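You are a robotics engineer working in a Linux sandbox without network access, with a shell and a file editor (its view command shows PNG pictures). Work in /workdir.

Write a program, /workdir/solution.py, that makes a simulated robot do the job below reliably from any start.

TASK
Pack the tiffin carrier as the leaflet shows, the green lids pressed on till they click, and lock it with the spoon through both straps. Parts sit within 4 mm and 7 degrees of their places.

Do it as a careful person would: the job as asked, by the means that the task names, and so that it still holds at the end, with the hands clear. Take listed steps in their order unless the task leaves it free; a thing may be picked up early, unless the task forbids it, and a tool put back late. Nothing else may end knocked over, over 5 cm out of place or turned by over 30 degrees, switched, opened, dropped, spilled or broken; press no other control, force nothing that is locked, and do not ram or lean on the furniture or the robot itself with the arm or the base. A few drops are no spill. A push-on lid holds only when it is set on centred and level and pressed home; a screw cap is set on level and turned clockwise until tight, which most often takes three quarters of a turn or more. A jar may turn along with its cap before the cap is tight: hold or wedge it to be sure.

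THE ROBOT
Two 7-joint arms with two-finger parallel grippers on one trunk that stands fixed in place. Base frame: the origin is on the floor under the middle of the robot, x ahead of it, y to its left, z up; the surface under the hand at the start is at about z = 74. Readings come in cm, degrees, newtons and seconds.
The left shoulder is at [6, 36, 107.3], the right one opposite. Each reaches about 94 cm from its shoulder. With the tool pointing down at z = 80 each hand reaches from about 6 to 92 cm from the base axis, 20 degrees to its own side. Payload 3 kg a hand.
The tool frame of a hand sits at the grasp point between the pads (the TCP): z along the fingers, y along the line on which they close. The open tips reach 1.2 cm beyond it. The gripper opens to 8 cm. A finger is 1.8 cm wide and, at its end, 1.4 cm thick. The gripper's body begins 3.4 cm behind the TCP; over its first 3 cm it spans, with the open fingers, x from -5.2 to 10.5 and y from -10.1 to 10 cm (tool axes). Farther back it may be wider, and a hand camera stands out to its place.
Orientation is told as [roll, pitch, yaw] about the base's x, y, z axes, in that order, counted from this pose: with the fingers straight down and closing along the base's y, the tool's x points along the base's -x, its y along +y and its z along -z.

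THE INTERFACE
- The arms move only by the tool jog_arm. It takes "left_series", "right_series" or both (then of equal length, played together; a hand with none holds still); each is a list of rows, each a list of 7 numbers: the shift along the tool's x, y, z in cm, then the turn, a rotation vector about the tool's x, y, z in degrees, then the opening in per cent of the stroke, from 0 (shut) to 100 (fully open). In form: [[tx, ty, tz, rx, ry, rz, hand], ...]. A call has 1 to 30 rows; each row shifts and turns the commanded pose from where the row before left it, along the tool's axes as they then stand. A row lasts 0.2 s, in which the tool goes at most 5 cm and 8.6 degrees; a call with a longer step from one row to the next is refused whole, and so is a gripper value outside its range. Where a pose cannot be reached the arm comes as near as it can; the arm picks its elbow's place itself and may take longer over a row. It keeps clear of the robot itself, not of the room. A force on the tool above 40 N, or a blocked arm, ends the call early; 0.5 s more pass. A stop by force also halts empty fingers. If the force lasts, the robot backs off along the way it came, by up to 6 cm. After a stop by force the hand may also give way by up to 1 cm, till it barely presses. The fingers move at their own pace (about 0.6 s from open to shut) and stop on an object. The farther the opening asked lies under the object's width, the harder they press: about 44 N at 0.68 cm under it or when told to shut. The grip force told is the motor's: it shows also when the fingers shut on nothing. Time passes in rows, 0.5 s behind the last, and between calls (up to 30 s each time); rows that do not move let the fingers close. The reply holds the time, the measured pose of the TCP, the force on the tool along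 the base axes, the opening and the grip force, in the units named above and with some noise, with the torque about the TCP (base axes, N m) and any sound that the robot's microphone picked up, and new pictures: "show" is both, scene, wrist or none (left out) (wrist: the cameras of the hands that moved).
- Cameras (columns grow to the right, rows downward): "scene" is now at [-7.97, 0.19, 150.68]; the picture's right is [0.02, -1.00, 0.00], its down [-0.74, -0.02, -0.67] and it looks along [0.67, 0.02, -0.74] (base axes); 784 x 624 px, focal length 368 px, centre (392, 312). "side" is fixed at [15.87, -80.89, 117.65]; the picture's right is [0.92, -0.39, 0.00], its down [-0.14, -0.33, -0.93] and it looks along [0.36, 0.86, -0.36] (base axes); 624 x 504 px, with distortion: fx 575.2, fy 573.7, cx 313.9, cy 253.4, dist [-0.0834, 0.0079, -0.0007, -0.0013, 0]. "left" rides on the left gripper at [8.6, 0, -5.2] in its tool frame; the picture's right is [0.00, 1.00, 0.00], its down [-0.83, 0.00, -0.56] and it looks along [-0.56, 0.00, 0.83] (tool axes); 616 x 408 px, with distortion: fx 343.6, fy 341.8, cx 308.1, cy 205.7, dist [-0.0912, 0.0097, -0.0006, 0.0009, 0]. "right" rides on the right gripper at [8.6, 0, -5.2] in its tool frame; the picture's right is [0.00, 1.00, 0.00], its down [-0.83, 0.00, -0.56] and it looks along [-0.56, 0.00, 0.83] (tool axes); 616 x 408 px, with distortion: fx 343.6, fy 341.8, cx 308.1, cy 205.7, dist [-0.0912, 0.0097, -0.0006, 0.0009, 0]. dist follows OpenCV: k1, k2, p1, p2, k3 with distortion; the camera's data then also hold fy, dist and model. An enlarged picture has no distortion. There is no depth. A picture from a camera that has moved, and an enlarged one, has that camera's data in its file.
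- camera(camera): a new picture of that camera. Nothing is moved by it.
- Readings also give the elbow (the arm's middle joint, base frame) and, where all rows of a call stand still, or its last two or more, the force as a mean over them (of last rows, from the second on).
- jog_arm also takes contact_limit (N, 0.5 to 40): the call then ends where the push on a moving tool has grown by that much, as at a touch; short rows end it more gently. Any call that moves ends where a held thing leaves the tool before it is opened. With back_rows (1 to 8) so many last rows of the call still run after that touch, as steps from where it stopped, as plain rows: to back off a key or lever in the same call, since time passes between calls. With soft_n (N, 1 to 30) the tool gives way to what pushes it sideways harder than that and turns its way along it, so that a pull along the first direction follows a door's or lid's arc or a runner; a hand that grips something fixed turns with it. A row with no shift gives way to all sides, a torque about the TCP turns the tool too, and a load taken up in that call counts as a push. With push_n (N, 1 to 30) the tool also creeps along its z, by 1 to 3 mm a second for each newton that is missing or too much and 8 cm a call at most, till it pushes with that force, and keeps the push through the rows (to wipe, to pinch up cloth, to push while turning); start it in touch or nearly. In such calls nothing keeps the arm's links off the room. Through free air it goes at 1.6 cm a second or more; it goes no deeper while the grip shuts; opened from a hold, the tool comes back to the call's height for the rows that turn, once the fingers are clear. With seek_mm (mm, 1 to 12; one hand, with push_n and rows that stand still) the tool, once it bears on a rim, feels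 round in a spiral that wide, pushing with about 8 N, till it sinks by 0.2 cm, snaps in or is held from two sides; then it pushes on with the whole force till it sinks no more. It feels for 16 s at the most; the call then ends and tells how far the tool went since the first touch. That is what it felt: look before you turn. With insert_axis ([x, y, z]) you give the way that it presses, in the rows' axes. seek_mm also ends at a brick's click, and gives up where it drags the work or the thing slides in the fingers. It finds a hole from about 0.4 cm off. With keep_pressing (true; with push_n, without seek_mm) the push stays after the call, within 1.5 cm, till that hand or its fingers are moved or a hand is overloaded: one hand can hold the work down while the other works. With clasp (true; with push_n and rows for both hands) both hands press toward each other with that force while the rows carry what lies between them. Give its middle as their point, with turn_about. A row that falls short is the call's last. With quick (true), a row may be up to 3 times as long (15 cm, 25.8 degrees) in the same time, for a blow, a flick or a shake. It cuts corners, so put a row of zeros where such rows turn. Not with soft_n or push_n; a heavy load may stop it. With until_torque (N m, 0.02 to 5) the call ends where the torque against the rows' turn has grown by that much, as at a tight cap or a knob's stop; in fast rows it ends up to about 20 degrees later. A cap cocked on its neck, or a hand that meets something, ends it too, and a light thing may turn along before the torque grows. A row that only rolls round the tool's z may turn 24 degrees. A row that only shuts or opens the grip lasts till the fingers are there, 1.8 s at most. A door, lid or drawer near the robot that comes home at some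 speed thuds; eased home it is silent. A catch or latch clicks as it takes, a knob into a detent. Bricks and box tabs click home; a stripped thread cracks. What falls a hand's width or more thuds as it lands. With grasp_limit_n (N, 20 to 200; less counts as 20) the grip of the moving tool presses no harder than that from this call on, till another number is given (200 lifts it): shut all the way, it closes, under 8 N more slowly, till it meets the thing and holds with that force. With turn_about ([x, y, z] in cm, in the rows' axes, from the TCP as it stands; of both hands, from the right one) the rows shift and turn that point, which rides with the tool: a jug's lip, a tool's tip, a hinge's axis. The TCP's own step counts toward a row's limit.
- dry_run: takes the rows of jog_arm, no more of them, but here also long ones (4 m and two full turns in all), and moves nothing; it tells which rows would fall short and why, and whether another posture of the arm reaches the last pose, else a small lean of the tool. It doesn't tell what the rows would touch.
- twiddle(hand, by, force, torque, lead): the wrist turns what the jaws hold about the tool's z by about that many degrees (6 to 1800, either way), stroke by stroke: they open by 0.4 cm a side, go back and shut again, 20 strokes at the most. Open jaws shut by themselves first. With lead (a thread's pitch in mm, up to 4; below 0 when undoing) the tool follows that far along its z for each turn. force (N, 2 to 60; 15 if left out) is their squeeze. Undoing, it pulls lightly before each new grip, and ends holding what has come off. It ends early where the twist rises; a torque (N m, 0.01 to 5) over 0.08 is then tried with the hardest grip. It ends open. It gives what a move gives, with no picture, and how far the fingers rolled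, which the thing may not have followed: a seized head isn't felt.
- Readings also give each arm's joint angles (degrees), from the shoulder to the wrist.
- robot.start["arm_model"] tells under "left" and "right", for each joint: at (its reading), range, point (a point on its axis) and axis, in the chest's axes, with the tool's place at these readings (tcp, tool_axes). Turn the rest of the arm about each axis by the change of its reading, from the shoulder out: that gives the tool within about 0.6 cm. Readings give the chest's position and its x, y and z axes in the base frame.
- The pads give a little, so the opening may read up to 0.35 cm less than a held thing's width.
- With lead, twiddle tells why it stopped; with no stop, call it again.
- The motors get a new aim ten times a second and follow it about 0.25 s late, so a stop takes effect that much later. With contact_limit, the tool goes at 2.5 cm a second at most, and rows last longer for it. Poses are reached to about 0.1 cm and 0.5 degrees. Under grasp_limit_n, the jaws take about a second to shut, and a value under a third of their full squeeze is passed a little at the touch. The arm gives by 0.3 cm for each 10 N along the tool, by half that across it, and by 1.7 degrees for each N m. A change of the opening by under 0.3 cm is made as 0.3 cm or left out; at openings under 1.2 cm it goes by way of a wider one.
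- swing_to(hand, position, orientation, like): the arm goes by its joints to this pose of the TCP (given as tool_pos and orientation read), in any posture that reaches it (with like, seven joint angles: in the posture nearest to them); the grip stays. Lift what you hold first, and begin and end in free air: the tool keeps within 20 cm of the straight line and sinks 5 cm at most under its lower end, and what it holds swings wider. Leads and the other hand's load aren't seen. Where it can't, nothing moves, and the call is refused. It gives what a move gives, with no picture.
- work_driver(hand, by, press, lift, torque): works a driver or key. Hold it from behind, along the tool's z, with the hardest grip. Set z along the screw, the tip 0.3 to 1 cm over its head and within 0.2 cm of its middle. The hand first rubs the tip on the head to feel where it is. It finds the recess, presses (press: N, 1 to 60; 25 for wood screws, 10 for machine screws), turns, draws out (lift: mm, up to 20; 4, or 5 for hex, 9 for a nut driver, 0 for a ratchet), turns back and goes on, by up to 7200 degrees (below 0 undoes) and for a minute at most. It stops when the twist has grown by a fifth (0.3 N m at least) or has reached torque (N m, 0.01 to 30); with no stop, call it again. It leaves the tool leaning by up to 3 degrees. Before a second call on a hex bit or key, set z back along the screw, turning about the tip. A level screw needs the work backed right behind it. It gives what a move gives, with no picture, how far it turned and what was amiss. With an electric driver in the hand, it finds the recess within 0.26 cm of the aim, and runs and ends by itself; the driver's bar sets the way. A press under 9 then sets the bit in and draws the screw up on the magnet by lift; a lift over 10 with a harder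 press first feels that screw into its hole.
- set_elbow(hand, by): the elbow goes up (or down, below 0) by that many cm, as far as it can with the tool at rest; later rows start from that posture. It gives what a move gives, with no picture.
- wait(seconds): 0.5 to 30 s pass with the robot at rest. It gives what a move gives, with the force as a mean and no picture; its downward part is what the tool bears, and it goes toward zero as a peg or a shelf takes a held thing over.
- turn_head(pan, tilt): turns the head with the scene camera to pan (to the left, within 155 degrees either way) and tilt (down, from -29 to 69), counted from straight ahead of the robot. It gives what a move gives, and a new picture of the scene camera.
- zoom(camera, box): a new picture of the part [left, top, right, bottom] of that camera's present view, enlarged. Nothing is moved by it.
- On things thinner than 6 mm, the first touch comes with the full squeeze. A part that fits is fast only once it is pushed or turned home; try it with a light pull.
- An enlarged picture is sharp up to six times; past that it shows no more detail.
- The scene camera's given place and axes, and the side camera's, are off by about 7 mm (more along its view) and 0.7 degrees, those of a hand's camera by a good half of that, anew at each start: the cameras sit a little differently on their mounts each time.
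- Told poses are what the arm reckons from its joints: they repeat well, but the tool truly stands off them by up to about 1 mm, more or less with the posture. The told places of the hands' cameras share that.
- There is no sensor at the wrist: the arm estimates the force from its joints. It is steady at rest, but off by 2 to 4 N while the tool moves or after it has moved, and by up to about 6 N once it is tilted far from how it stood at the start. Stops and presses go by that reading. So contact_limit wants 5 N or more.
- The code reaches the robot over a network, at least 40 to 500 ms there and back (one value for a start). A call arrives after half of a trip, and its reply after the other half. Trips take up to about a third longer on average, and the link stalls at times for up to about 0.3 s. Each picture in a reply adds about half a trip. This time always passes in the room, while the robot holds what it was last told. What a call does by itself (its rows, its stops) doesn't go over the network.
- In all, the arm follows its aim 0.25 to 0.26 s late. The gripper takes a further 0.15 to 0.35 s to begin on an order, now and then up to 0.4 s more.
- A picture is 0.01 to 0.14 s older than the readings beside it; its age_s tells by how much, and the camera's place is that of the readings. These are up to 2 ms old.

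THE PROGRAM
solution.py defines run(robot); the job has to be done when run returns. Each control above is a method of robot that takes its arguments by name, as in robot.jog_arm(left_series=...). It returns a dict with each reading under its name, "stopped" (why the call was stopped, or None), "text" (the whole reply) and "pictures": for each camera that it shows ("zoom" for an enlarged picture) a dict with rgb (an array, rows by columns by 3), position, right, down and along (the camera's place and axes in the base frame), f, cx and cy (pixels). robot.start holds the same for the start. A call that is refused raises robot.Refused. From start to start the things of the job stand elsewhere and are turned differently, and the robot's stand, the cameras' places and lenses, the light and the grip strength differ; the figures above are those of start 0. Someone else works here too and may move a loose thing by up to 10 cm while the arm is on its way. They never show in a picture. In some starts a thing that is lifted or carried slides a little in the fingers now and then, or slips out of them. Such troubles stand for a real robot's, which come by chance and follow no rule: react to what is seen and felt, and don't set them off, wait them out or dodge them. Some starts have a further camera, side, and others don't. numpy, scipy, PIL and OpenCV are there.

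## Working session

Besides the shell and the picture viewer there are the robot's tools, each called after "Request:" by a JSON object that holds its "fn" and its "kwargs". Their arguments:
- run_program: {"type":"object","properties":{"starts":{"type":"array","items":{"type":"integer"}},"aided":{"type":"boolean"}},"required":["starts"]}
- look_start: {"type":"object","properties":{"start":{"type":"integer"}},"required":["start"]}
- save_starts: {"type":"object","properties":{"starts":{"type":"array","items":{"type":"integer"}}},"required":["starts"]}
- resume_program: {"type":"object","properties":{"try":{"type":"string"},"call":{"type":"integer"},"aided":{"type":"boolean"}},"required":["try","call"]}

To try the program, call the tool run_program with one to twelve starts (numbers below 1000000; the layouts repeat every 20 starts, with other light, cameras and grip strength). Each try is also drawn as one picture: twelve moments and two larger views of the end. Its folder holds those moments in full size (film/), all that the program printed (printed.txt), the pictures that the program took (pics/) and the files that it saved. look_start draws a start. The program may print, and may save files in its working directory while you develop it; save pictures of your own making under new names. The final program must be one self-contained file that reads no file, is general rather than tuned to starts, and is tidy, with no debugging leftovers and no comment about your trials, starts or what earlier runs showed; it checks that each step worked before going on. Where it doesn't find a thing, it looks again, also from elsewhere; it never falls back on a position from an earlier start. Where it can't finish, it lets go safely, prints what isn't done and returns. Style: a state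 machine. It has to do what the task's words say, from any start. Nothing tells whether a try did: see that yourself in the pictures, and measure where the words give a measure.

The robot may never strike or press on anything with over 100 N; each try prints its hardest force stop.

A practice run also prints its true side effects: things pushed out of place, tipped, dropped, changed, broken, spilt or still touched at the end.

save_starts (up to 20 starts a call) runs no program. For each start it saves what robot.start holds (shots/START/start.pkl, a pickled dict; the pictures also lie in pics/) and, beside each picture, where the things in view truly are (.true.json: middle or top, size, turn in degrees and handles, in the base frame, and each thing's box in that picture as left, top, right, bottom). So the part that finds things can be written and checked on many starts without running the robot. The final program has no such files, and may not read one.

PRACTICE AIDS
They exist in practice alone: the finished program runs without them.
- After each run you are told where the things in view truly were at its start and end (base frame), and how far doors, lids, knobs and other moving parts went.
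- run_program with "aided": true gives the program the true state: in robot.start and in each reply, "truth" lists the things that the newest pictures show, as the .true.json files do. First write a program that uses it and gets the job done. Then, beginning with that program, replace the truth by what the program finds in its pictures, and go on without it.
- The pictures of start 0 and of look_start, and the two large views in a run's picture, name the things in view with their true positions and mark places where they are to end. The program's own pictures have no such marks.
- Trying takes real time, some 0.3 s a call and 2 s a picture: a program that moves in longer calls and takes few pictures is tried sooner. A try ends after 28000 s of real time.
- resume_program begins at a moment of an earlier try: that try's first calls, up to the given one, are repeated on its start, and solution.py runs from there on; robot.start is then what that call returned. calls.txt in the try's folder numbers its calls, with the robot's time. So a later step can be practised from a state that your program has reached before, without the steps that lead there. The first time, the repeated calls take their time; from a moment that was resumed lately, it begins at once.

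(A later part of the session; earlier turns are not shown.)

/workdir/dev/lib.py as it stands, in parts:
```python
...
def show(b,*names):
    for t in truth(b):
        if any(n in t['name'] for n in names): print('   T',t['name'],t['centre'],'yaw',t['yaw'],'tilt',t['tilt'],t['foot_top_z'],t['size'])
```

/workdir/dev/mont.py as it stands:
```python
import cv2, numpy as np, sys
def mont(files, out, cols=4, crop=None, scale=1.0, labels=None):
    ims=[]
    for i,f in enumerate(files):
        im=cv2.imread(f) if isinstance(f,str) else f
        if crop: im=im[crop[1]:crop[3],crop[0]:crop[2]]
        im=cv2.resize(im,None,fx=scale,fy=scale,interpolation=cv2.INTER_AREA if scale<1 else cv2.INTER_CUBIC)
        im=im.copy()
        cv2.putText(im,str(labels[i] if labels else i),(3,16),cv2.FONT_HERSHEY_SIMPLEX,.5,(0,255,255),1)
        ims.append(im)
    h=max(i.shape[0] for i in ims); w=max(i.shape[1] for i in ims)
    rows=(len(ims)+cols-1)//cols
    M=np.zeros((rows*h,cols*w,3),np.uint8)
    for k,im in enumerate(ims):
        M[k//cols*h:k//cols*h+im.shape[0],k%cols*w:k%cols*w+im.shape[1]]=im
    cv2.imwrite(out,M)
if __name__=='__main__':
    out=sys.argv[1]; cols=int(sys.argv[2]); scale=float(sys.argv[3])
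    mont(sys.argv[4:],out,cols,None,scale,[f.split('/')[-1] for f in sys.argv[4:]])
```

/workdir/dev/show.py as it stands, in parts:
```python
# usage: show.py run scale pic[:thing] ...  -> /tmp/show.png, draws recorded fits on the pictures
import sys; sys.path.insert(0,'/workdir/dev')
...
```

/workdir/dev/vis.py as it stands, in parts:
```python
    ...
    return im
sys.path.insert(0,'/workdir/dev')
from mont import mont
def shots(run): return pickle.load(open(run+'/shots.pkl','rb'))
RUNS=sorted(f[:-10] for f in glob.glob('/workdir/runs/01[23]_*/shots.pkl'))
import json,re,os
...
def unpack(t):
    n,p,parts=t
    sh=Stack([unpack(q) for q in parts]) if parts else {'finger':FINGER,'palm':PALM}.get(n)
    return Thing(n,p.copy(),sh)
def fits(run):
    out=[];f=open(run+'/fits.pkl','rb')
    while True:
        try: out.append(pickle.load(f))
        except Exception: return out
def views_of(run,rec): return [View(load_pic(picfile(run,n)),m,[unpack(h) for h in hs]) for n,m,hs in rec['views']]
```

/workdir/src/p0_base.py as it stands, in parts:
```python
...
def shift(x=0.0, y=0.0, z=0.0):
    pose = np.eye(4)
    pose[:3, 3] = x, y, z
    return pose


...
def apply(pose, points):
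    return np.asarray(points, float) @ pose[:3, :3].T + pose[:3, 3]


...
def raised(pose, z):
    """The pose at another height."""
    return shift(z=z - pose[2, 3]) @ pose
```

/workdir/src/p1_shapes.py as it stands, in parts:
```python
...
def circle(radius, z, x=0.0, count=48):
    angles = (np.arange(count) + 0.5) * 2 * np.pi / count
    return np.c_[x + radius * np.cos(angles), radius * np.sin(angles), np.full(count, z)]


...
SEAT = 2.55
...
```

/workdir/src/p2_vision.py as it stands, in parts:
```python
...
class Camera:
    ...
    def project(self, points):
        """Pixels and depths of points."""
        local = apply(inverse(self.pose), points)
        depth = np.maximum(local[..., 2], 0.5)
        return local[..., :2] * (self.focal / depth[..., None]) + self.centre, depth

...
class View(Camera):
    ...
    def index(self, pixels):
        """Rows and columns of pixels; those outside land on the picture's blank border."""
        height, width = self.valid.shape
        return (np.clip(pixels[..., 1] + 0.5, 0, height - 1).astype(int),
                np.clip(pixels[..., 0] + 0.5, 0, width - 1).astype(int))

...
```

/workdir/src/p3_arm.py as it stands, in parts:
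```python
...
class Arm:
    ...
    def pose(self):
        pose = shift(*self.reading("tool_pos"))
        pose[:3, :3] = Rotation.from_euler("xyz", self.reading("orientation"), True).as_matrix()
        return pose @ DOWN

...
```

Request:
{"fn": "run_program", "kwargs": {"starts": [4,5,7,8,9,10,11,12], "aided": true}}

```text
start 4: the program ran to its end; ended at 1366 s after 767 calls; force stops 0; side effects: none; picture: runs/023_start4/film.png
truly, at the start (base frame, cm): tiffin carrier frame middle [67.5, 0.6, 83.3], turned -91.0 degrees; rice tin middle [51.3, 20.1, 77.0], turned -93.0 degrees; small inner plate middle [69.1, -34.7, 75.2], turned -92.0 degrees; empty tiffin tin middle [52.0, 36.4, 77.0], turned -93.0 degrees; empty tiffin tin middle [67.0, 18.3, 77.0], turned -21.0 degrees; tiffin lid middle [69.8, 36.8, 75.6], turned -168.0 degrees; tiffin handle middle [72.2, -20.1, 77.3], turned 71.0 degrees; long locking spoon middle [48.7, -25.3, 75.7], turned -92.0 degrees; chutney pot middle [56.1, -14.4, 75.7], turned -92.0 degrees; small white idli middle [59.0, -29.2, 75.5], turned -83.0 degrees; chutney pot middle [55.9, -21.9, 75.7], turned -92.0 degrees; small white idli middle [56.8, -36.9, 75.5], turned -92.0 degrees; green pot lid middle [63.9, -14.7, 74.9], turned -92.0 degrees; green pot lid middle [63.7, -22.2, 74.9], turned -92.0 degrees; tin tray middle [59.4, 27.9, 74.7], turned -93.0 degrees; lunch tray middle [60.2, -25.6, 74.9], turned -92.0 degrees
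truly, at the end (base frame, cm): tiffin carrier frame middle [67.4, 0.5, 83.3], turned -93.0 degrees; rice tin middle [67.4, 0.5, 77.0], turned -94.0 degrees; small inner plate middle [67.4, 0.5, 78.0], turned -68.0 degrees; empty tiffin tin middle [67.4, 0.6, 81.6], turned 87.0 degrees; empty tiffin tin middle [67.4, 0.7, 86.2], turned 86.0 degrees; tiffin lid middle [69.8, 36.8, 75.6], turned -168.0 degrees; tiffin handle middle [72.3, -20.1, 77.3], turned 71.0 degrees; long locking spoon middle [48.8, -25.3, 75.7], turned -92.0 degrees; chutney pot middle [67.3, -1.9, 80.9], turned -97.0 degrees; small white idli middle [67.7, 3.4, 85.3], turned 136.0 degrees; chutney pot middle [67.4, 3.2, 80.9], turned -126.0 degrees; small white idli middle [67.7, 3.3, 87.5], turned 163.0 degrees; green pot lid middle [67.3, -1.9, 82.3], turned 54.0 degrees; green pot lid middle [67.4, 3.2, 82.2], turned 40.0 degrees
give_up idli #766; Not done: idli, tiffin lid, handle, spoon
t=1366 cpu=137 calls=767

start 5: the program ran to its end; ended at 1031 s after 571 calls; force stops 0; side effects: none; picture: runs/023_start5/film.png
truly, at the start (base frame, cm): tiffin carrier frame middle [46.8, -14.8, 83.3], turned 135.0 degrees; rice tin middle [42.0, 4.1, 77.0], turned -90.0 degrees; small inner plate middle [59.0, -49.5, 75.2], turned -90.0 degrees; empty tiffin tin middle [42.0, 20.5, 77.0], turned -90.0 degrees; empty tiffin tin middle [57.6, 4.1, 77.0], turned -90.0 degrees; tiffin lid middle [59.4, 22.7, 75.6], turned 2.0 degrees; tiffin handle middle [60.8, -33.9, 77.3], turned -90.0 degrees; long locking spoon middle [38.3, -40.8, 75.7], turned -90.0 degrees; chutney pot middle [45.3, -29.7, 75.7], turned -90.0 degrees; small white idli middle [46.8, -44.7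, 75.5], turned -90.0 degrees; chutney pot middle [45.3, -37.2, 75.7], turned -90.0 degrees; small white idli middle [46.8, -52.2, 75.5], turned -90.0 degrees; green pot lid middle [53.1, -29.7, 74.9], turned -90.0 degrees; green pot lid middle [54.8, -39.0, 74.9], turned 171.0 degrees; lunch tray middle [49.8, -40.7, 74.9], turned -90.0 degrees; tin tray middle [49.8, 12.3, 74.7], turned -90.0 degrees
truly, at the end (base frame, cm): tiffin carrier frame middle [46.8, -14.8, 83.3], turned 134.0 degrees; rice tin middle [46.9, -14.9, 77.0], turned -46.0 degrees; small inner plate middle [47.0, -14.8, 78.0], turned -3.0 degrees; empty tiffin tin middle [47.0, -14.8, 86.2], turned 134.0 degrees; empty tiffin tin middle [47.0, -14.8, 81.6], turned 134.0 degrees; tiffin lid middle [46.9, -14.8, 89.4], turned 1.0 degrees; tiffin handle middle [46.9, -14.8, 93.7], turned -46.0 degrees; long locking spoon middle [48.2, -16.3, 91.1], turned -46.0 degrees; chutney pot middle [48.7, -16.6, 80.9], turned -61.0 degrees; small white idli middle [48.9, -16.7, 85.3], turned -15.0 degrees; chutney pot middle [45.3, -13.0, 80.9], turned -60.0 degrees; small white idli middle [45.3, -13.1, 85.3], turned 135.0 degrees; green pot lid middle [48.7, -16.6, 82.2], turned -62.0 degrees; green pot lid middle [45.3, -13.0, 82.3], turned -54.0 degrees; yellow t-shirt middle [55.4, 61.7, 76.8], its own corners (two of the hem, then the upper outer ends) [[53.1, 56.6, 74.1], [47.6, 66.8, 74.2], [47.2, 66.1, 74.2], [60.1, 59.3, 74.1]], the middle of its top edge [61.2, 66.5, 74.5], 19% lying open; lunch tray middle [49.8, -40.7, 74.9], turned -90.0 degrees
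search rice tin #44; The carrier is packed and locked.
t=1031 cpu=110 calls=571

start 7: the program ran to its end; ended at 1275 s after 663 calls; force stops 0; side effects: none; picture: runs/023_start7/film.png
truly, at the start (base frame, cm): tiffin carrier frame middle [64.3, -4.4, 83.3], turned -7.0 degrees; rice tin middle [51.5, 17.2, 77.0], turned -94.0 degrees; small inner plate middle [67.5, -39.0, 75.2], turned -94.0 degrees; empty tiffin tin middle [52.5, 33.6, 77.0], turned -94.0 degrees; empty tiffin tin middle [66.6, 14.1, 77.0], turned -67.0 degrees; tiffin lid middle [68.1, 32.6, 75.6], turned -94.0 degrees; tiffin handle middle [70.5, -23.5, 77.3], turned -94.0 degrees; long locking spoon middle [47.5, -28.8, 75.7], turned -94.0 degrees; chutney pot middle [55.3, -18.2, 75.7], turned -94.0 degrees; small white idli middle [81.5, -38.2, 75.1], turned 1.0 degrees; chutney pot middle [55.9, -30.5, 75.7], turned 25.0 degrees; small white idli middle [55.1, -40.7, 75.5], turned -94.0 degrees; green pot lid middle [63.1, -18.8, 74.9], turned -94.0 degrees; green pot lid middle [62.5, -26.3, 74.9], turned -94.0 degrees; lunch tray middle [59.0, -29.5, 74.9], turned -94.0 degrees; tin tray middle [59.8, 24.9, 74.7], turned -94.0 degrees
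truly, at the end (base frame, cm): tiffin carrier frame middle [64.2, -4.3, 83.3], turned -7.0 degrees; rice tin middle [64.1, -4.3, 77.0], turned 173.0 degrees; small inner plate middle [64.1, -4.4, 78.0], turned 19.0 degrees; empty tiffin tin middle [64.0, -4.3, 81.6], turned -7.0 degrees; empty tiffin tin middle [64.0, -4.3, 86.2], turned -7.0 degrees; tiffin lid middle [64.0, -4.3, 89.4], turned -101.0 degrees; tiffin handle middle [64.1, -4.4, 93.7], turned 173.0 degrees; long locking spoon middle [61.8, -4.1, 91.1], turned 173.0 degrees; chutney pot middle [66.5, -4.7, 80.9], turned 153.0 degrees; small white idli middle [66.7, -4.7, 85.3], turned -6.0 degrees; chutney pot middle [61.6, -4.0, 80.9], turned -42.0 degrees; small white idli middle [61.4, -4.0, 85.3], turned 170.0 degrees; green pot lid middle [61.6, -4.0, 82.3], turned 154.0 degrees; green pot lid middle [66.5, -4.7, 82.2], turned -162.0 degrees
unjam rice tin #71; search idli #433; unjam handle #592; unjam handle #602; The carrier is packed and locked.
t=1275 cpu=126 calls=663

start 8: the program ran to its end; ended at 1819 s after 906 calls; force stops 0; side effects: none; picture: runs/023_start8/film.png
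truly, at the start (base frame, cm): tiffin carrier frame middle [62.3, -6.0, 83.3], turned 21.0 degrees; rice tin middle [52.2, 14.0, 77.0], turned -92.0 degrees; small inner plate middle [69.0, -44.5, 75.2], turned -90.0 degrees; empty tiffin tin middle [52.9, 30.4, 77.0], turned -92.0 degrees; empty tiffin tin middle [67.7, 13.3, 77.0], turned -92.0 degrees; tiffin lid middle [68.9, 28.1, 75.6], turned 6.0 degrees; tiffin handle middle [70.8, -28.9, 77.3], turned -90.0 degrees; long locking spoon middle [48.3, -35.8, 75.7], turned -90.0 degrees; chutney pot middle [55.3, -24.7, 75.7], turned -90.0 degrees; small white idli middle [56.8, -39.7, 75.5], turned -90.0 degrees; chutney pot middle [80.7, -40.8, 75.3], turned 10.0 degrees; small white idli middle [56.8, -47.2, 75.5], turned -90.0 degrees; green pot lid middle [63.1, -24.7, 74.9], turned -90.0 degrees; green pot lid middle [63.1, -32.2, 74.9], turned -90.0 degrees; tin tray middle [60.3, 21.8, 74.7], turned -92.0 degrees; lunch tray middle [59.8, -35.7, 74.9], turned -90.0 degrees
truly, at the end (base frame, cm): tiffin carrier frame middle [62.2, -5.9, 83.3], turned 17.0 degrees; rice tin middle [62.3, -5.8, 77.0], turned -164.0 degrees; small inner plate middle [62.3, -5.8, 78.0], turned 42.0 degrees; empty tiffin tin middle [62.2, -5.8, 86.2], turned 17.0 degrees; empty tiffin tin middle [62.3, -5.8, 81.6], turned -163.0 degrees; tiffin lid middle [68.9, 28.1, 75.6], turned 6.0 degrees; tiffin handle middle [70.8, -28.9, 77.3], turned -90.0 degrees; long locking spoon middle [48.3, -35.8, 75.7], turned -90.0 degrees; chutney pot middle [64.8, -5.2, 80.9], turned -167.0 degrees; small white idli middle [59.5, -6.6, 85.3], turned -138.0 degrees; chutney pot middle [59.8, -6.5, 80.9], turned -168.0 degrees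; small white idli middle [59.8, -6.6, 87.5], turned -164.0 degrees; green pot lid middle [64.8, -5.2, 82.3], turned 2.0 degrees; green pot lid middle [59.8, -6.5, 82.3], turned 137.0 degrees
search idli #417; give_up idli #904; Not done: idli, tiffin lid, handle, spoon
t=1819 cpu=162 calls=905

start 9: the program ran to its end; ended at 1543 s after 885 calls; force stops 0; side effects: none; picture: runs/023_start9/film.png
truly, at the start (base frame, cm): tiffin carrier frame middle [63.1, -1.7, 83.3], turned 2.0 degrees; rice tin middle [46.4, 16.6, 77.0], turned -85.0 degrees; small inner plate middle [64.0, -39.5, 75.2], turned -90.0 degrees; empty tiffin tin middle [44.9, 33.0, 77.0], turned -85.0 degrees; empty tiffin tin middle [61.9, 18.0, 77.0], turned -85.0 degrees; tiffin lid middle [62.8, 33.6, 75.6], turned 22.0 degrees; tiffin handle middle [65.8, -23.9, 77.3], turned -90.0 degrees; long locking spoon middle [43.3, -30.8, 75.7], turned -90.0 degrees; chutney pot middle [50.3, -19.7, 75.7], turned -90.0 degrees; small white idli middle [76.0, -33.1, 75.1], turned -121.0 degrees; chutney pot middle [50.3, -27.2, 75.7], turned -90.0 degrees; small white idli middle [51.8, -42.2, 75.5], turned -90.0 degrees; green pot lid middle [58.1, -19.7, 74.9], turned -90.0 degrees; green pot lid middle [58.1, -27.2, 74.9], turned -90.0 degrees; lunch tray middle [54.8, -30.7, 74.9], turned -90.0 degrees; tin tray middle [53.4, 25.5, 74.7], turned -85.0 degrees
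truly, at the end (base frame, cm): tiffin carrier frame middle [63.1, -1.7, 83.3], turned 3.0 degrees; rice tin middle [63.1, -1.7, 77.0], turned 3.0 degrees; small inner plate middle [63.1, -1.7, 78.0], turned -152.0 degrees; empty tiffin tin middle [63.3, -1.7, 86.2], turned -177.0 degrees; empty tiffin tin middle [63.1, -1.7, 81.6], turned -177.0 degrees; tiffin lid middle [62.8, 33.6, 75.6], turned 22.0 degrees; tiffin handle middle [65.8, -23.9, 77.3], turned -90.0 degrees; long locking spoon middle [43.3, -30.8, 75.7], turned -90.0 degrees; chutney pot middle [60.6, -1.7, 80.9], turned 170.0 degrees; small white idli middle [65.8, -1.5, 87.5], turned 105.0 degrees; chutney pot middle [65.6, -1.7, 80.9], turned 121.0 degrees; small white idli middle [65.7, -1.6, 85.3], turned 19.0 degrees; green pot lid middle [60.6, -1.7, 82.3], turned 169.0 degrees; green pot lid middle [65.6, -1.6, 82.3], turned -77.0 degrees; yellow t-shirt middle [60.4, 71.7, 76.8], its own corners (two of the hem, then the upper outer ends) [[58.1, 66.6, 74.1], [52.6, 76.8, 74.2], [52.2, 76.1, 74.2], [65.1, 69.3, 74.1]], the middle of its top edge [66.2, 76.5, 74.5], 19% lying open
unjam empty tin #147; give_up idli #884; Not done: idli, tiffin lid, handle, spoon
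t=1543 cpu=152 calls=885

start 10: the program ran to its end; ended at 1730 s after 817 calls; force stops 1, the hardest at 43 N; side effects: none; picture: runs/023_start10/film.png
truly, at the start (base frame, cm): tiffin carrier frame middle [50.5, -4.5, 83.3], turned -108.0 degrees; rice tin middle [37.0, 14.1, 77.0], turned -90.0 degrees; small inner plate middle [54.0, -39.5, 75.2], turned -90.0 degrees; empty tiffin tin middle [37.0, 30.5, 77.0], turned -90.0 degrees; empty tiffin tin middle [51.8, 17.2, 77.0], turned -94.0 degrees; tiffin lid middle [53.3, 32.9, 75.6], turned 110.0 degrees; tiffin handle middle [55.8, -23.9, 77.3], turned -90.0 degrees; long locking spoon middle [33.3, -30.8, 75.7], turned -90.0 degrees; chutney pot middle [40.3, -19.7, 75.7], turned -90.0 degrees; small white idli middle [41.8, -34.7, 75.5], turned -90.0 degrees; chutney pot middle [40.5, -25.6, 75.7], turned -171.0 degrees; small white idli middle [41.8, -42.2, 75.5], turned -90.0 degrees; green pot lid middle [48.1, -19.7, 74.9], turned -90.0 degrees; green pot lid middle [48.1, -27.2, 74.9], turned -90.0 degrees; lunch tray middle [44.8, -30.7, 74.9], turned -90.0 degrees; tin tray middle [44.8, 22.3, 74.7], turned -90.0 degrees
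truly, at the end (base frame, cm): tiffin carrier frame middle [50.5, -4.4, 83.3], turned -107.0 degrees; rice tin middle [50.6, -4.4, 77.0], turned -107.0 degrees; small inner plate middle [50.6, -4.4, 78.0], turned -77.0 degrees; empty tiffin tin middle [50.7, -4.3, 86.2], turned -107.0 degrees; empty tiffin tin middle [50.6, -4.3, 81.6], turned -107.0 degrees; tiffin lid middle [53.3, 32.9, 75.6], turned 110.0 degrees; tiffin handle middle [55.8, -23.9, 77.3], turned -90.0 degrees; long locking spoon middle [33.3, -30.8, 75.7], turned -90.0 degrees; chutney pot middle [51.4, -2.0, 80.9], turned -122.0 degrees; small white idli middle [51.5, -1.8, 85.3], turned 43.0 degrees; chutney pot middle [49.8, -6.7, 80.9], turned -128.0 degrees; small white idli middle [51.5, -1.9, 87.5], turned -107.0 degrees; green pot lid middle [49.8, -6.7, 82.2], turned 26.0 degrees; green pot lid middle [51.4, -2.0, 82.3], turned 27.0 degrees; yellow t-shirt middle [50.4, 71.7, 76.8], its own corners (two of the hem, then the upper outer ends) [[48.1, 66.6, 74.1], [42.6, 76.8, 74.2], [42.2, 76.1, 74.2], [55.1, 69.3, 74.1]], the middle of its top edge [56.2, 76.5, 74.5], 19% lying open
set_aside idli #440; set_aside idli #466; search idli #539; give_up idli #816; Not done: idli, tiffin lid, handle, spoon
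t=1730 cpu=133 calls=817

start 11: the program ran to its end; ended at 1259 s after 677 calls; force stops 0; side effects: none; picture: runs/023_start11/film.png
truly, at the start (base frame, cm): tiffin carrier frame middle [62.7, -3.0, 83.3], turned -162.0 degrees; rice tin middle [47.0, 14.1, 77.0], turned -90.0 degrees; small inner plate middle [65.4, -39.3, 75.2], turned -150.0 degrees; empty tiffin tin middle [47.0, 30.5, 77.0], turned -90.0 degrees; empty tiffin tin middle [62.6, 14.1, 77.0], turned -90.0 degrees; tiffin lid middle [60.4, 32.9, 75.6], turned -2.0 degrees; tiffin handle middle [65.8, -23.9, 77.3], turned -90.0 degrees; long locking spoon middle [43.3, -30.8, 75.7], turned -90.0 degrees; chutney pot middle [50.3, -19.7, 75.7], turned -90.0 degrees; small white idli middle [50.3, -35.1, 75.5], turned 11.0 degrees; chutney pot middle [50.3, -27.2, 75.7], turned -90.0 degrees; small white idli middle [51.8, -42.2, 75.5], turned -90.0 degrees; green pot lid middle [58.1, -19.7, 74.9], turned -90.0 degrees; green pot lid middle [58.1, -27.2, 74.9], turned -90.0 degrees; lunch tray middle [54.8, -30.7, 74.9], turned -90.0 degrees; tin tray middle [54.8, 22.3, 74.7], turned -90.0 degrees
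truly, at the end (base frame, cm): tiffin carrier frame middle [62.7, -2.9, 83.3], turned -163.0 degrees; rice tin middle [62.7, -2.9, 77.0], turned -164.0 degrees; small inner plate middle [62.7, -2.9, 78.0], turned -73.0 degrees; empty tiffin tin middle [62.7, -2.9, 86.2], turned 17.0 degrees; empty tiffin tin middle [62.6, -3.0, 81.6], turned 17.0 degrees; tiffin lid middle [60.4, 32.9, 75.6], turned -2.0 degrees; tiffin handle middle [65.8, -23.9, 77.3], turned -90.0 degrees; long locking spoon middle [43.3, -30.8, 75.7], turned -90.0 degrees; chutney pot middle [60.2, -3.8, 80.9], turned -149.0 degrees; small white idli middle [65.2, -2.1, 85.3], turned 132.0 degrees; chutney pot middle [65.0, -2.4, 80.9], turned 169.0 degrees; small white idli middle [65.5, -1.8, 87.5], turned 16.0 degrees; green pot lid middle [65.0, -2.4, 82.2], turned 2.0 degrees; green pot lid middle [60.2, -3.8, 82.3], turned 138.0 degrees; yellow t-shirt middle [60.4, 71.7, 76.8], its own corners (two of the hem, then the upper outer ends) [[58.1, 66.6, 74.1], [52.6, 76.8, 74.2], [52.2, 76.1, 74.2], [65.1, 69.3, 74.1]], the middle of its top edge [66.2, 76.5, 74.5], 19% lying open
search idli #410; give_up idli #676; Not done: idli, tiffin lid, handle, spoon
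t=1259 cpu=130 calls=677

start 12: the program ran to its end; ended at 1346 s after 649 calls; force stops 0; side effects: none; picture: runs/023_start12/film.png
truly, at the start (base frame, cm): tiffin carrier frame middle [54.8, -10.1, 83.3], turned 99.0 degrees; rice tin middle [44.3, 9.4, 77.0], turned -95.0 degrees; small inner plate middle [64.0, -44.5, 75.2], turned -90.0 degrees; empty tiffin tin middle [45.8, 25.8, 77.0], turned -95.0 degrees; empty tiffin tin middle [59.9, 8.1, 77.0], turned -95.0 degrees; tiffin lid middle [63.6, 26.3, 75.6], turned 141.0 degrees; tiffin handle middle [65.8, -28.9, 77.3], turned -90.0 degrees; long locking spoon middle [43.3, -35.8, 75.7], turned -90.0 degrees; chutney pot middle [50.3, -24.7, 75.7], turned -90.0 degrees; small white idli middle [51.8, -39.7, 75.5], turned -90.0 degrees; chutney pot middle [50.3, -32.2, 75.7], turned -90.0 degrees; small white idli middle [51.8, -47.2, 75.5], turned -90.0 degrees; green pot lid middle [58.1, -24.7, 74.9], turned -90.0 degrees; green pot lid middle [58.1, -32.2, 74.9], turned -90.0 degrees; lunch tray middle [54.8, -35.7, 74.9], turned -90.0 degrees; tin tray middle [52.8, 16.9, 74.7], turned -95.0 degrees
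truly, at the end (base frame, cm): tiffin carrier frame middle [54.9, -10.2, 83.3], turned 99.0 degrees; rice tin middle [54.9, -10.2, 77.0], turned -81.0 degrees; small inner plate middle [54.9, -10.1, 78.0], turned -51.0 degrees; empty tiffin tin middle [54.8, -10.1, 86.2], turned -80.0 degrees; empty tiffin tin middle [54.9, -10.1, 81.6], turned -81.0 degrees; tiffin lid middle [54.9, -10.1, 89.4], turned 59.0 degrees; tiffin handle middle [54.8, -10.1, 93.7], turned -80.0 degrees; long locking spoon middle [55.2, -12.5, 91.1], turned -81.0 degrees; chutney pot middle [54.5, -7.6, 80.9], turned -66.0 degrees; small white idli middle [55.3, -12.6, 85.3], turned -51.0 degrees; chutney pot middle [55.5, -12.6, 80.9], turned 67.0 degrees; small white idli middle [54.5, -7.7, 85.3], turned 99.0 degrees; green pot lid middle [55.5, -12.6, 82.3], turned 8.0 degrees; green pot lid middle [54.5, -7.6, 82.3], turned -48.0 degrees; yellow t-shirt middle [60.4, 66.7, 76.8], its own corners (two of the hem, then the upper outer ends) [[58.1, 61.6, 74.1], [52.6, 71.8, 74.2], [52.2, 71.1, 74.2], [65.1, 64.3, 74.1]], the middle of its top edge [66.2, 71.5, 74.5], 19% lying open
recover spoon #547; search spoon #554; The carrier is packed and locked.
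t=1346 cpu=123 calls=649
```

```bash
cd /workdir; for s in 4 9 ; do echo == $s; awk '/CHOOSE idli/{f=1} f' runs/023_start$s/log.txt | grep -v "^   find p\|   feel\|loc .* spoon" | sed 's/ F \[.*//' | cut -c1-130 | head -52; done
```

```text
== 4
#367 t=676 cpu=73 CHOOSE idli
   plan right take 0.0 put 8.4 [58.9,-29.0,74.4] yaw 45 place [2.58,-0.04,10.2] 180
#368 t=681 cpu=74 APPROACH idli
   loc p74r idli L0.79 q0.79 n45 d [0.19,-0.12,-0.0] 0.0 err[0.11,0.12,0.0] 
   loc p74r idli L0.78 q0.78 n45 d [0.0,0.03,-0.0] 0.0 err[0.07,0.15,-0.0] 
   loc p75r idli L0.81 q0.81 n92 d [-0.02,-0.01,0.01] 0.0 err[0.09,0.11,0.01] 
#374 t=689 cpu=74 GRASP idli
   grip 4.7 4.68 0.2
   grip 4.38 4.4 0.4
   grip 4.65 4.72 0.2
   grip 4.33 4.32 1.1
#383 t=703 cpu=74 LIFT idli
#384 t=705 cpu=74 CARRY idli
   free ['p76r'] idli L0.51 d [-0.0,0.07,-0.26] [-0.0,-0.7,-0.0] err[0.06,-0.0,-0.18]
   loc p76r carrier L0.64 q0.64 n985 d [0.23,-0.2,-0.03] -0.5 err[0.13,0.13,-0.03] yaw-0.8 
#387 t=712 cpu=76 ALIGN idli
     #388 SLIDE idli align [-0.2,-0.0,0.1,1.0,-0.2] w 4.32 z 103
   free ['p77r'] idli L0.41 d [-0.0,-0.0,-0.02] [0.0,-0.4,-0.0] err[0.12,0.07,-0.24]
   loc p77r carrier L0.49 q0.49 n785 d [0.09,0.05,-0.01] 0.1 err[0.09,0.22,-0.04] yaw-0.7 
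#396 t=725 cpu=76 LOWER idli
   loc p78r carrier L0.45 q0.45 n995 d [-0.07,0.02,-0.03] -1.0 err[0.07,0.15,-0.07] yaw-1.7 
#401 t=735 cpu=77 RELEASE idli
   grip 4.85 4.84 0.1
#404 t=741 cpu=77 INSPECT idli
   loc p79r carrier L0.59 q0.59 n932 d [-0.05,0.02,-0.0] -0.1 err[0.07,0.17,-0.04] yaw-0.8 
   loc p80r carrier L0.62 q0.62 n903 d [0.11,-0.12,0.02] -0.0 err[0.2,0.27,-0.02] yaw-0.8 
   free ['p79r', 'p80r'] idli L0.66 d [-5.01,0.14,-0.38] [-1.1,3.3,0.1] err[-0.33,-4.88,-0.46]
#409 t=747 cpu=80 CHOOSE idli
   plan right take 0.1 put 8.4 [56.9,-36.8,74.4] yaw 90 place [2.58,-0.04,10.2] 180
#409 t=747 cpu=80 APPROACH idli
   loc p81r idli L0.79 q0.79 n45 d [0.1,-0.08,0.0] -0.0 err[0.16,0.07,0.0] 
   loc p82r idli L0.82 q0.82 n92 d [-0.04,0.02,0.01] -0.0 err[0.12,0.09,0.01] 
#415 t=759 cpu=81 GRASP idli
   grip 4.7 4.72 0.0
   grip 4.38 4.4 0.0
   grip 4.65 4.72 0.1
   grip 4.33 4.32 0.1
   grip 4.6000000000000005 4.6 0.0
   grip 4.28 4.32 0.0
   grip 4.550000000000001 4.6 0.1
   grip 4.23 4.2 0.1
   grip 4.500000000000001 4.48 0.0
   grip 4.180000000000001 4.2 0.1
   grip 4.450000000000001 4.48 0.0
   grip 4.130000000000001 4.08 0.1
   grip 4.400000000000001 4.4 0.0
   grip 4.080000000000001 4.08 0.1
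   grip 4.350000000000001 4.4 0.0
   grip 4.030000000000001 4.0 0.1
   grip 6.0 6.0 0.0
#436 t=790 cpu=81 CHOOSE idli
   plan right take 0.1 put 8.4 [56.9,-36.8,74.4] yaw -90 place [2.58,-0.04,10.2] 180
== 9
#387 t=697 cpu=74 CHOOSE idli
   plan right take 0.1 put 8.1 [51.7,-42.1,74.4] yaw 90 place [2.65,0.07,10.2] 180
#388 t=702 cpu=75 APPROACH idli
   loc p80r idli L0.78 q0.78 n45 d [0.02,-0.09,-0.0] -0.0 err[-0.08,-0.03,0.0] 
   loc p81r idli L0.79 q0.79 n93 d [0.07,-0.02,0.02] -0.0 err[-0.0,-0.05,0.02] 
#394 t=709 cpu=76 GRASP idli
   grip 4.7 4.7 0.0
   grip 4.38 4.41 0.0
   grip 4.65 4.7 0.1
   grip 4.33 4.29 0.1
   grip 4.6000000000000005 4.61 0.1
   grip 4.28 4.29 0.0
   grip 4.550000000000001 4.61 0.1
   grip 4.23 4.21 0.1
   grip 4.500000000000001 4.49 0.0
   grip 4.180000000000001 4.21 0.1
   grip 4.450000000000001 4.49 0.0
   grip 4.130000000000001 4.09 0.0
   grip 4.400000000000001 4.41 0.1
   grip 4.080000000000001 4.09 0.1
   grip 4.350000000000001 4.41 0.1
   grip 4.030000000000001 4.0 0.1
   grip 6.0 6.0 0.1
#417 t=743 cpu=76 CHOOSE idli
   plan right take 0.1 put 8.1 [51.8,-42.2,74.4] yaw -90 place [2.65,0.07,10.2] 180
#417 t=743 cpu=77 APPROACH idli
   loc p82r idli L0.04 q0.10 n44 d [3.08,-1.55,-0.02] -0.0 err[-5.22,-6.5,-0.0] NOT FOUND
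#419 t=748 cpu=77 CHOOSE idli
   plan right take 0.0 put 8.1 [60.0,-37.4,74.4] yaw 75 place [2.65,0.07,10.2] 180
#419 t=748 cpu=78 APPROACH idli
   loc p83r idli L0.79 q0.79 n45 d [-0.01,0.05,0.0] 0.0 err[-0.08,-0.05,0.0] 
   loc p83r handle L0.76 q0.76 n150 d [0.02,0.04,0.0] 0.1 err[-0.05,-0.12,-0.0] yaw-0.0 
   loc p84r idli L0.82 q0.82 n93 d [0.06,-0.03,0.02] -0.0 err[-0.02,-0.08,0.02] 
#424 t=758 cpu=79 GRASP idli
   grip 4.7 4.7 0.0
   grip 4.38 4.29 5.1
#429 t=766 cpu=79 LIFT idli
#430 t=768 cpu=79 CARRY idli
   free ['p85r'] idli L0.28 d [0.0,-0.07,-0.05] [0.1,0.1,-0.0] err[0.12,0.01,-0.02]
   loc p85r carrier L0.64 q0.64 n980 d [0.03,-0.08,-0.03] -0.2 err[-0.04,-0.12,-0.04] yaw-0.6 
#433 t=775 cpu=80 ALIGN idli
   free ['p86r'] idli L0.37 d [0.0,0.03,0.03] [0.0,0.1,-0.0] err[0.05,0.01,-0.02]
   loc p86r carrier L0.54 q0.54 n738 d [-0.01,0.02,-0.01] 0.2 err[-0.05,-0.11,-0.06] yaw-0.4 
#440 t=785 cpu=81 LOWER idli
   loc p87r carrier L0.50 q0.50 n935 d [0.0,0.01,-0.03] -0.0 err[-0.05,-0.09,-0.09] yaw-0.5 
#445 t=795 cpu=82 RELEASE idli
   grip 4.85 4.84 0.0
#448 t=802 cpu=82 INSPECT idli
   loc p88r carrier L0.55 q0.55 n911 d [0.05,-0.03,0.02] -0.3 err[-0.01,-0.14,-0.03] yaw-0.7 
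   loc p89r carrier L0.61 q0.61 n931 d [-0.06,0.03,-0.01] 0.1 err[-0.07,-0.11,-0.04] yaw-0.6 
   free ['p88r', 'p89r'] idli L0.67 d [-5.08,0.06,-0.43] [4.9,1.0,-0.2] err[-5.07,-0.19,-0.51]
#453 t=808 cpu=84 CHOOSE idli
```

```bash
cd /workdir && cat > dev/t8.py <<'EOF'
import sys; sys.path.insert(0,'/workdir/dev')
from vis import *
ims=[]
for run in sys.argv[1:]:
  run='/workdir/runs/'+run
  for r in fits(run):
    if r['tag']=='free' and r['thing'][0]=='idli' and r['state']=='inspect':
        vs=views_of(run,r); car=unpack(r['others'][0]); tin=[p for p in car.shape.parts if p.name=='empty tin'][-1]
        tr=[t for t in r['truth'] if 'idli' in t['name']]
        for v in vs:
          out=[]
          for s in (1,-1):
            p=raised(car.pose@tin.pose@shift(s*SEAT),84.2)
            there=any(np.linalg.norm(np.array(t['centre'])-p[:3,3]-(0,0,1.1))<1 for t in tr)
            pts=apply(p,np.vstack([circle(1.6,1.9,count=12),circle(.8,2.1,count=6)])); rgb=v.rgb[v.index(v.project(pts)[0])]
            out.append((there,'%s rg %.3f bg %.3f g %.2f'%('IDLI' if there else 'ring',np.median(np.log(rgb[:,0]/rgb[:,1])),np.median(np.log(rgb[:,2]/rgb[:,1])),np.median(rgb[:,1]))))
          print(run[-10:],v.file,*[o[1] for o in sorted(out)],sep=' | ')
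          c=v.project(apply(car.pose,(0,0,12)))[0].astype(int); im=np.uint8(np.clip(v.rgb*200,0,255))[:,:,::-1]
          ims.append(cv2.resize(cv2.getRectSubPix(np.ascontiguousarray(im),(180,180),tuple(map(float,c))),None,fx=1.6,fy=1.6,interpolation=cv2.INTER_CUBIC))
        break
while len(ims)%5: ims.append(ims[0]*0)
cv2.imwrite('/tmp/show.png',np.vstack([np.hstack(ims[i:i+5]) for i in range(0,len(ims),5)]))
EOF
python3 dev/t8.py $(cd runs; ls -d 023_* 020_start[378] 019_start[02])
```

```text
Traceback (most recent call last):
  File "/workdir/dev/t8.py", line 17, in <module>
    print(run[-10:],v.file,*[o[1] for o in sorted(out)],sep=' | ')
                    ^^^^^^
AttributeError: 'View' object has no attribute 'file'
```

```bash
cd /workdir && sed -i 's/print(run\[-10:\],v.file,/print(run[-10:],/' dev/t8.py && python3 dev/t8.py $(cd runs; ls -d 023_* 020_start[378] 019_start[02])
```

```text
019_start0 | ring rg -0.008 bg -0.006 g 0.85 | IDLI rg 0.039 bg -0.088 g 0.68
019_start2 | ring rg -0.011 bg 0.007 g 0.91 | IDLI rg 0.042 bg -0.092 g 0.59
020_start3 | ring rg -0.018 bg 0.017 g 0.76 | IDLI rg 0.027 bg -0.075 g 0.70
020_start7 | ring rg 0.020 bg -0.069 g 0.49 | IDLI rg 0.031 bg -0.110 g 0.69
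020_start8 | ring rg 0.001 bg -0.003 g 1.09 | IDLI rg 0.031 bg -0.084 g 0.62
23_start10 | ring rg -0.009 bg 0.010 g 1.03 | IDLI rg 0.036 bg -0.103 g 0.62
23_start10 | ring rg -0.011 bg 0.004 g 0.93 | IDLI rg 0.049 bg -0.125 g 0.56
23_start11 | ring rg 0.003 bg -0.013 g 0.63 | IDLI rg 0.040 bg -0.098 g 0.63
23_start11 | ring rg -0.003 bg 0.003 g 0.97 | IDLI rg 0.029 bg -0.080 g 0.81
23_start12 | ring rg -0.004 bg 0.003 g 1.02 | IDLI rg 0.046 bg -0.099 g 0.70
23_start12 | ring rg -0.005 bg 0.011 g 0.99 | IDLI rg 0.030 bg -0.071 g 0.79
023_start4 | ring rg -0.020 bg 0.027 g 0.94 | IDLI rg 0.019 bg -0.085 g 0.59
023_start4 | ring rg -0.012 bg 0.001 g 0.97 | IDLI rg 0.041 bg -0.107 g 0.61
023_start5 | ring rg 0.012 bg 0.003 g 1.16 | IDLI rg 0.027 bg -0.069 g 0.82
023_start5 | ring rg 0.005 bg 0.007 g 0.98 | IDLI rg 0.026 bg -0.068 g 0.80
023_start7 | ring rg 0.015 bg -0.071 g 0.49 | IDLI rg 0.029 bg -0.111 g 0.73
023_start7 | ring rg 0.000 bg -0.016 g 0.85 | IDLI rg 0.033 bg -0.104 g 0.74
023_start8 | ring rg -0.030 bg 0.017 g 0.73 | IDLI rg 0.015 bg -0.058 g 0.75
023_start8 | ring rg -0.013 bg 0.011 g 0.95 | IDLI rg 0.033 bg -0.068 g 0.72
023_start9 | ring rg -0.019 bg 0.009 g 0.75 | IDLI rg 0.022 bg -0.091 g 0.48
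023_start9 | ring rg -0.001 bg -0.004 g 0.97 | IDLI rg 0.027 bg -0.095 g 0.72
```

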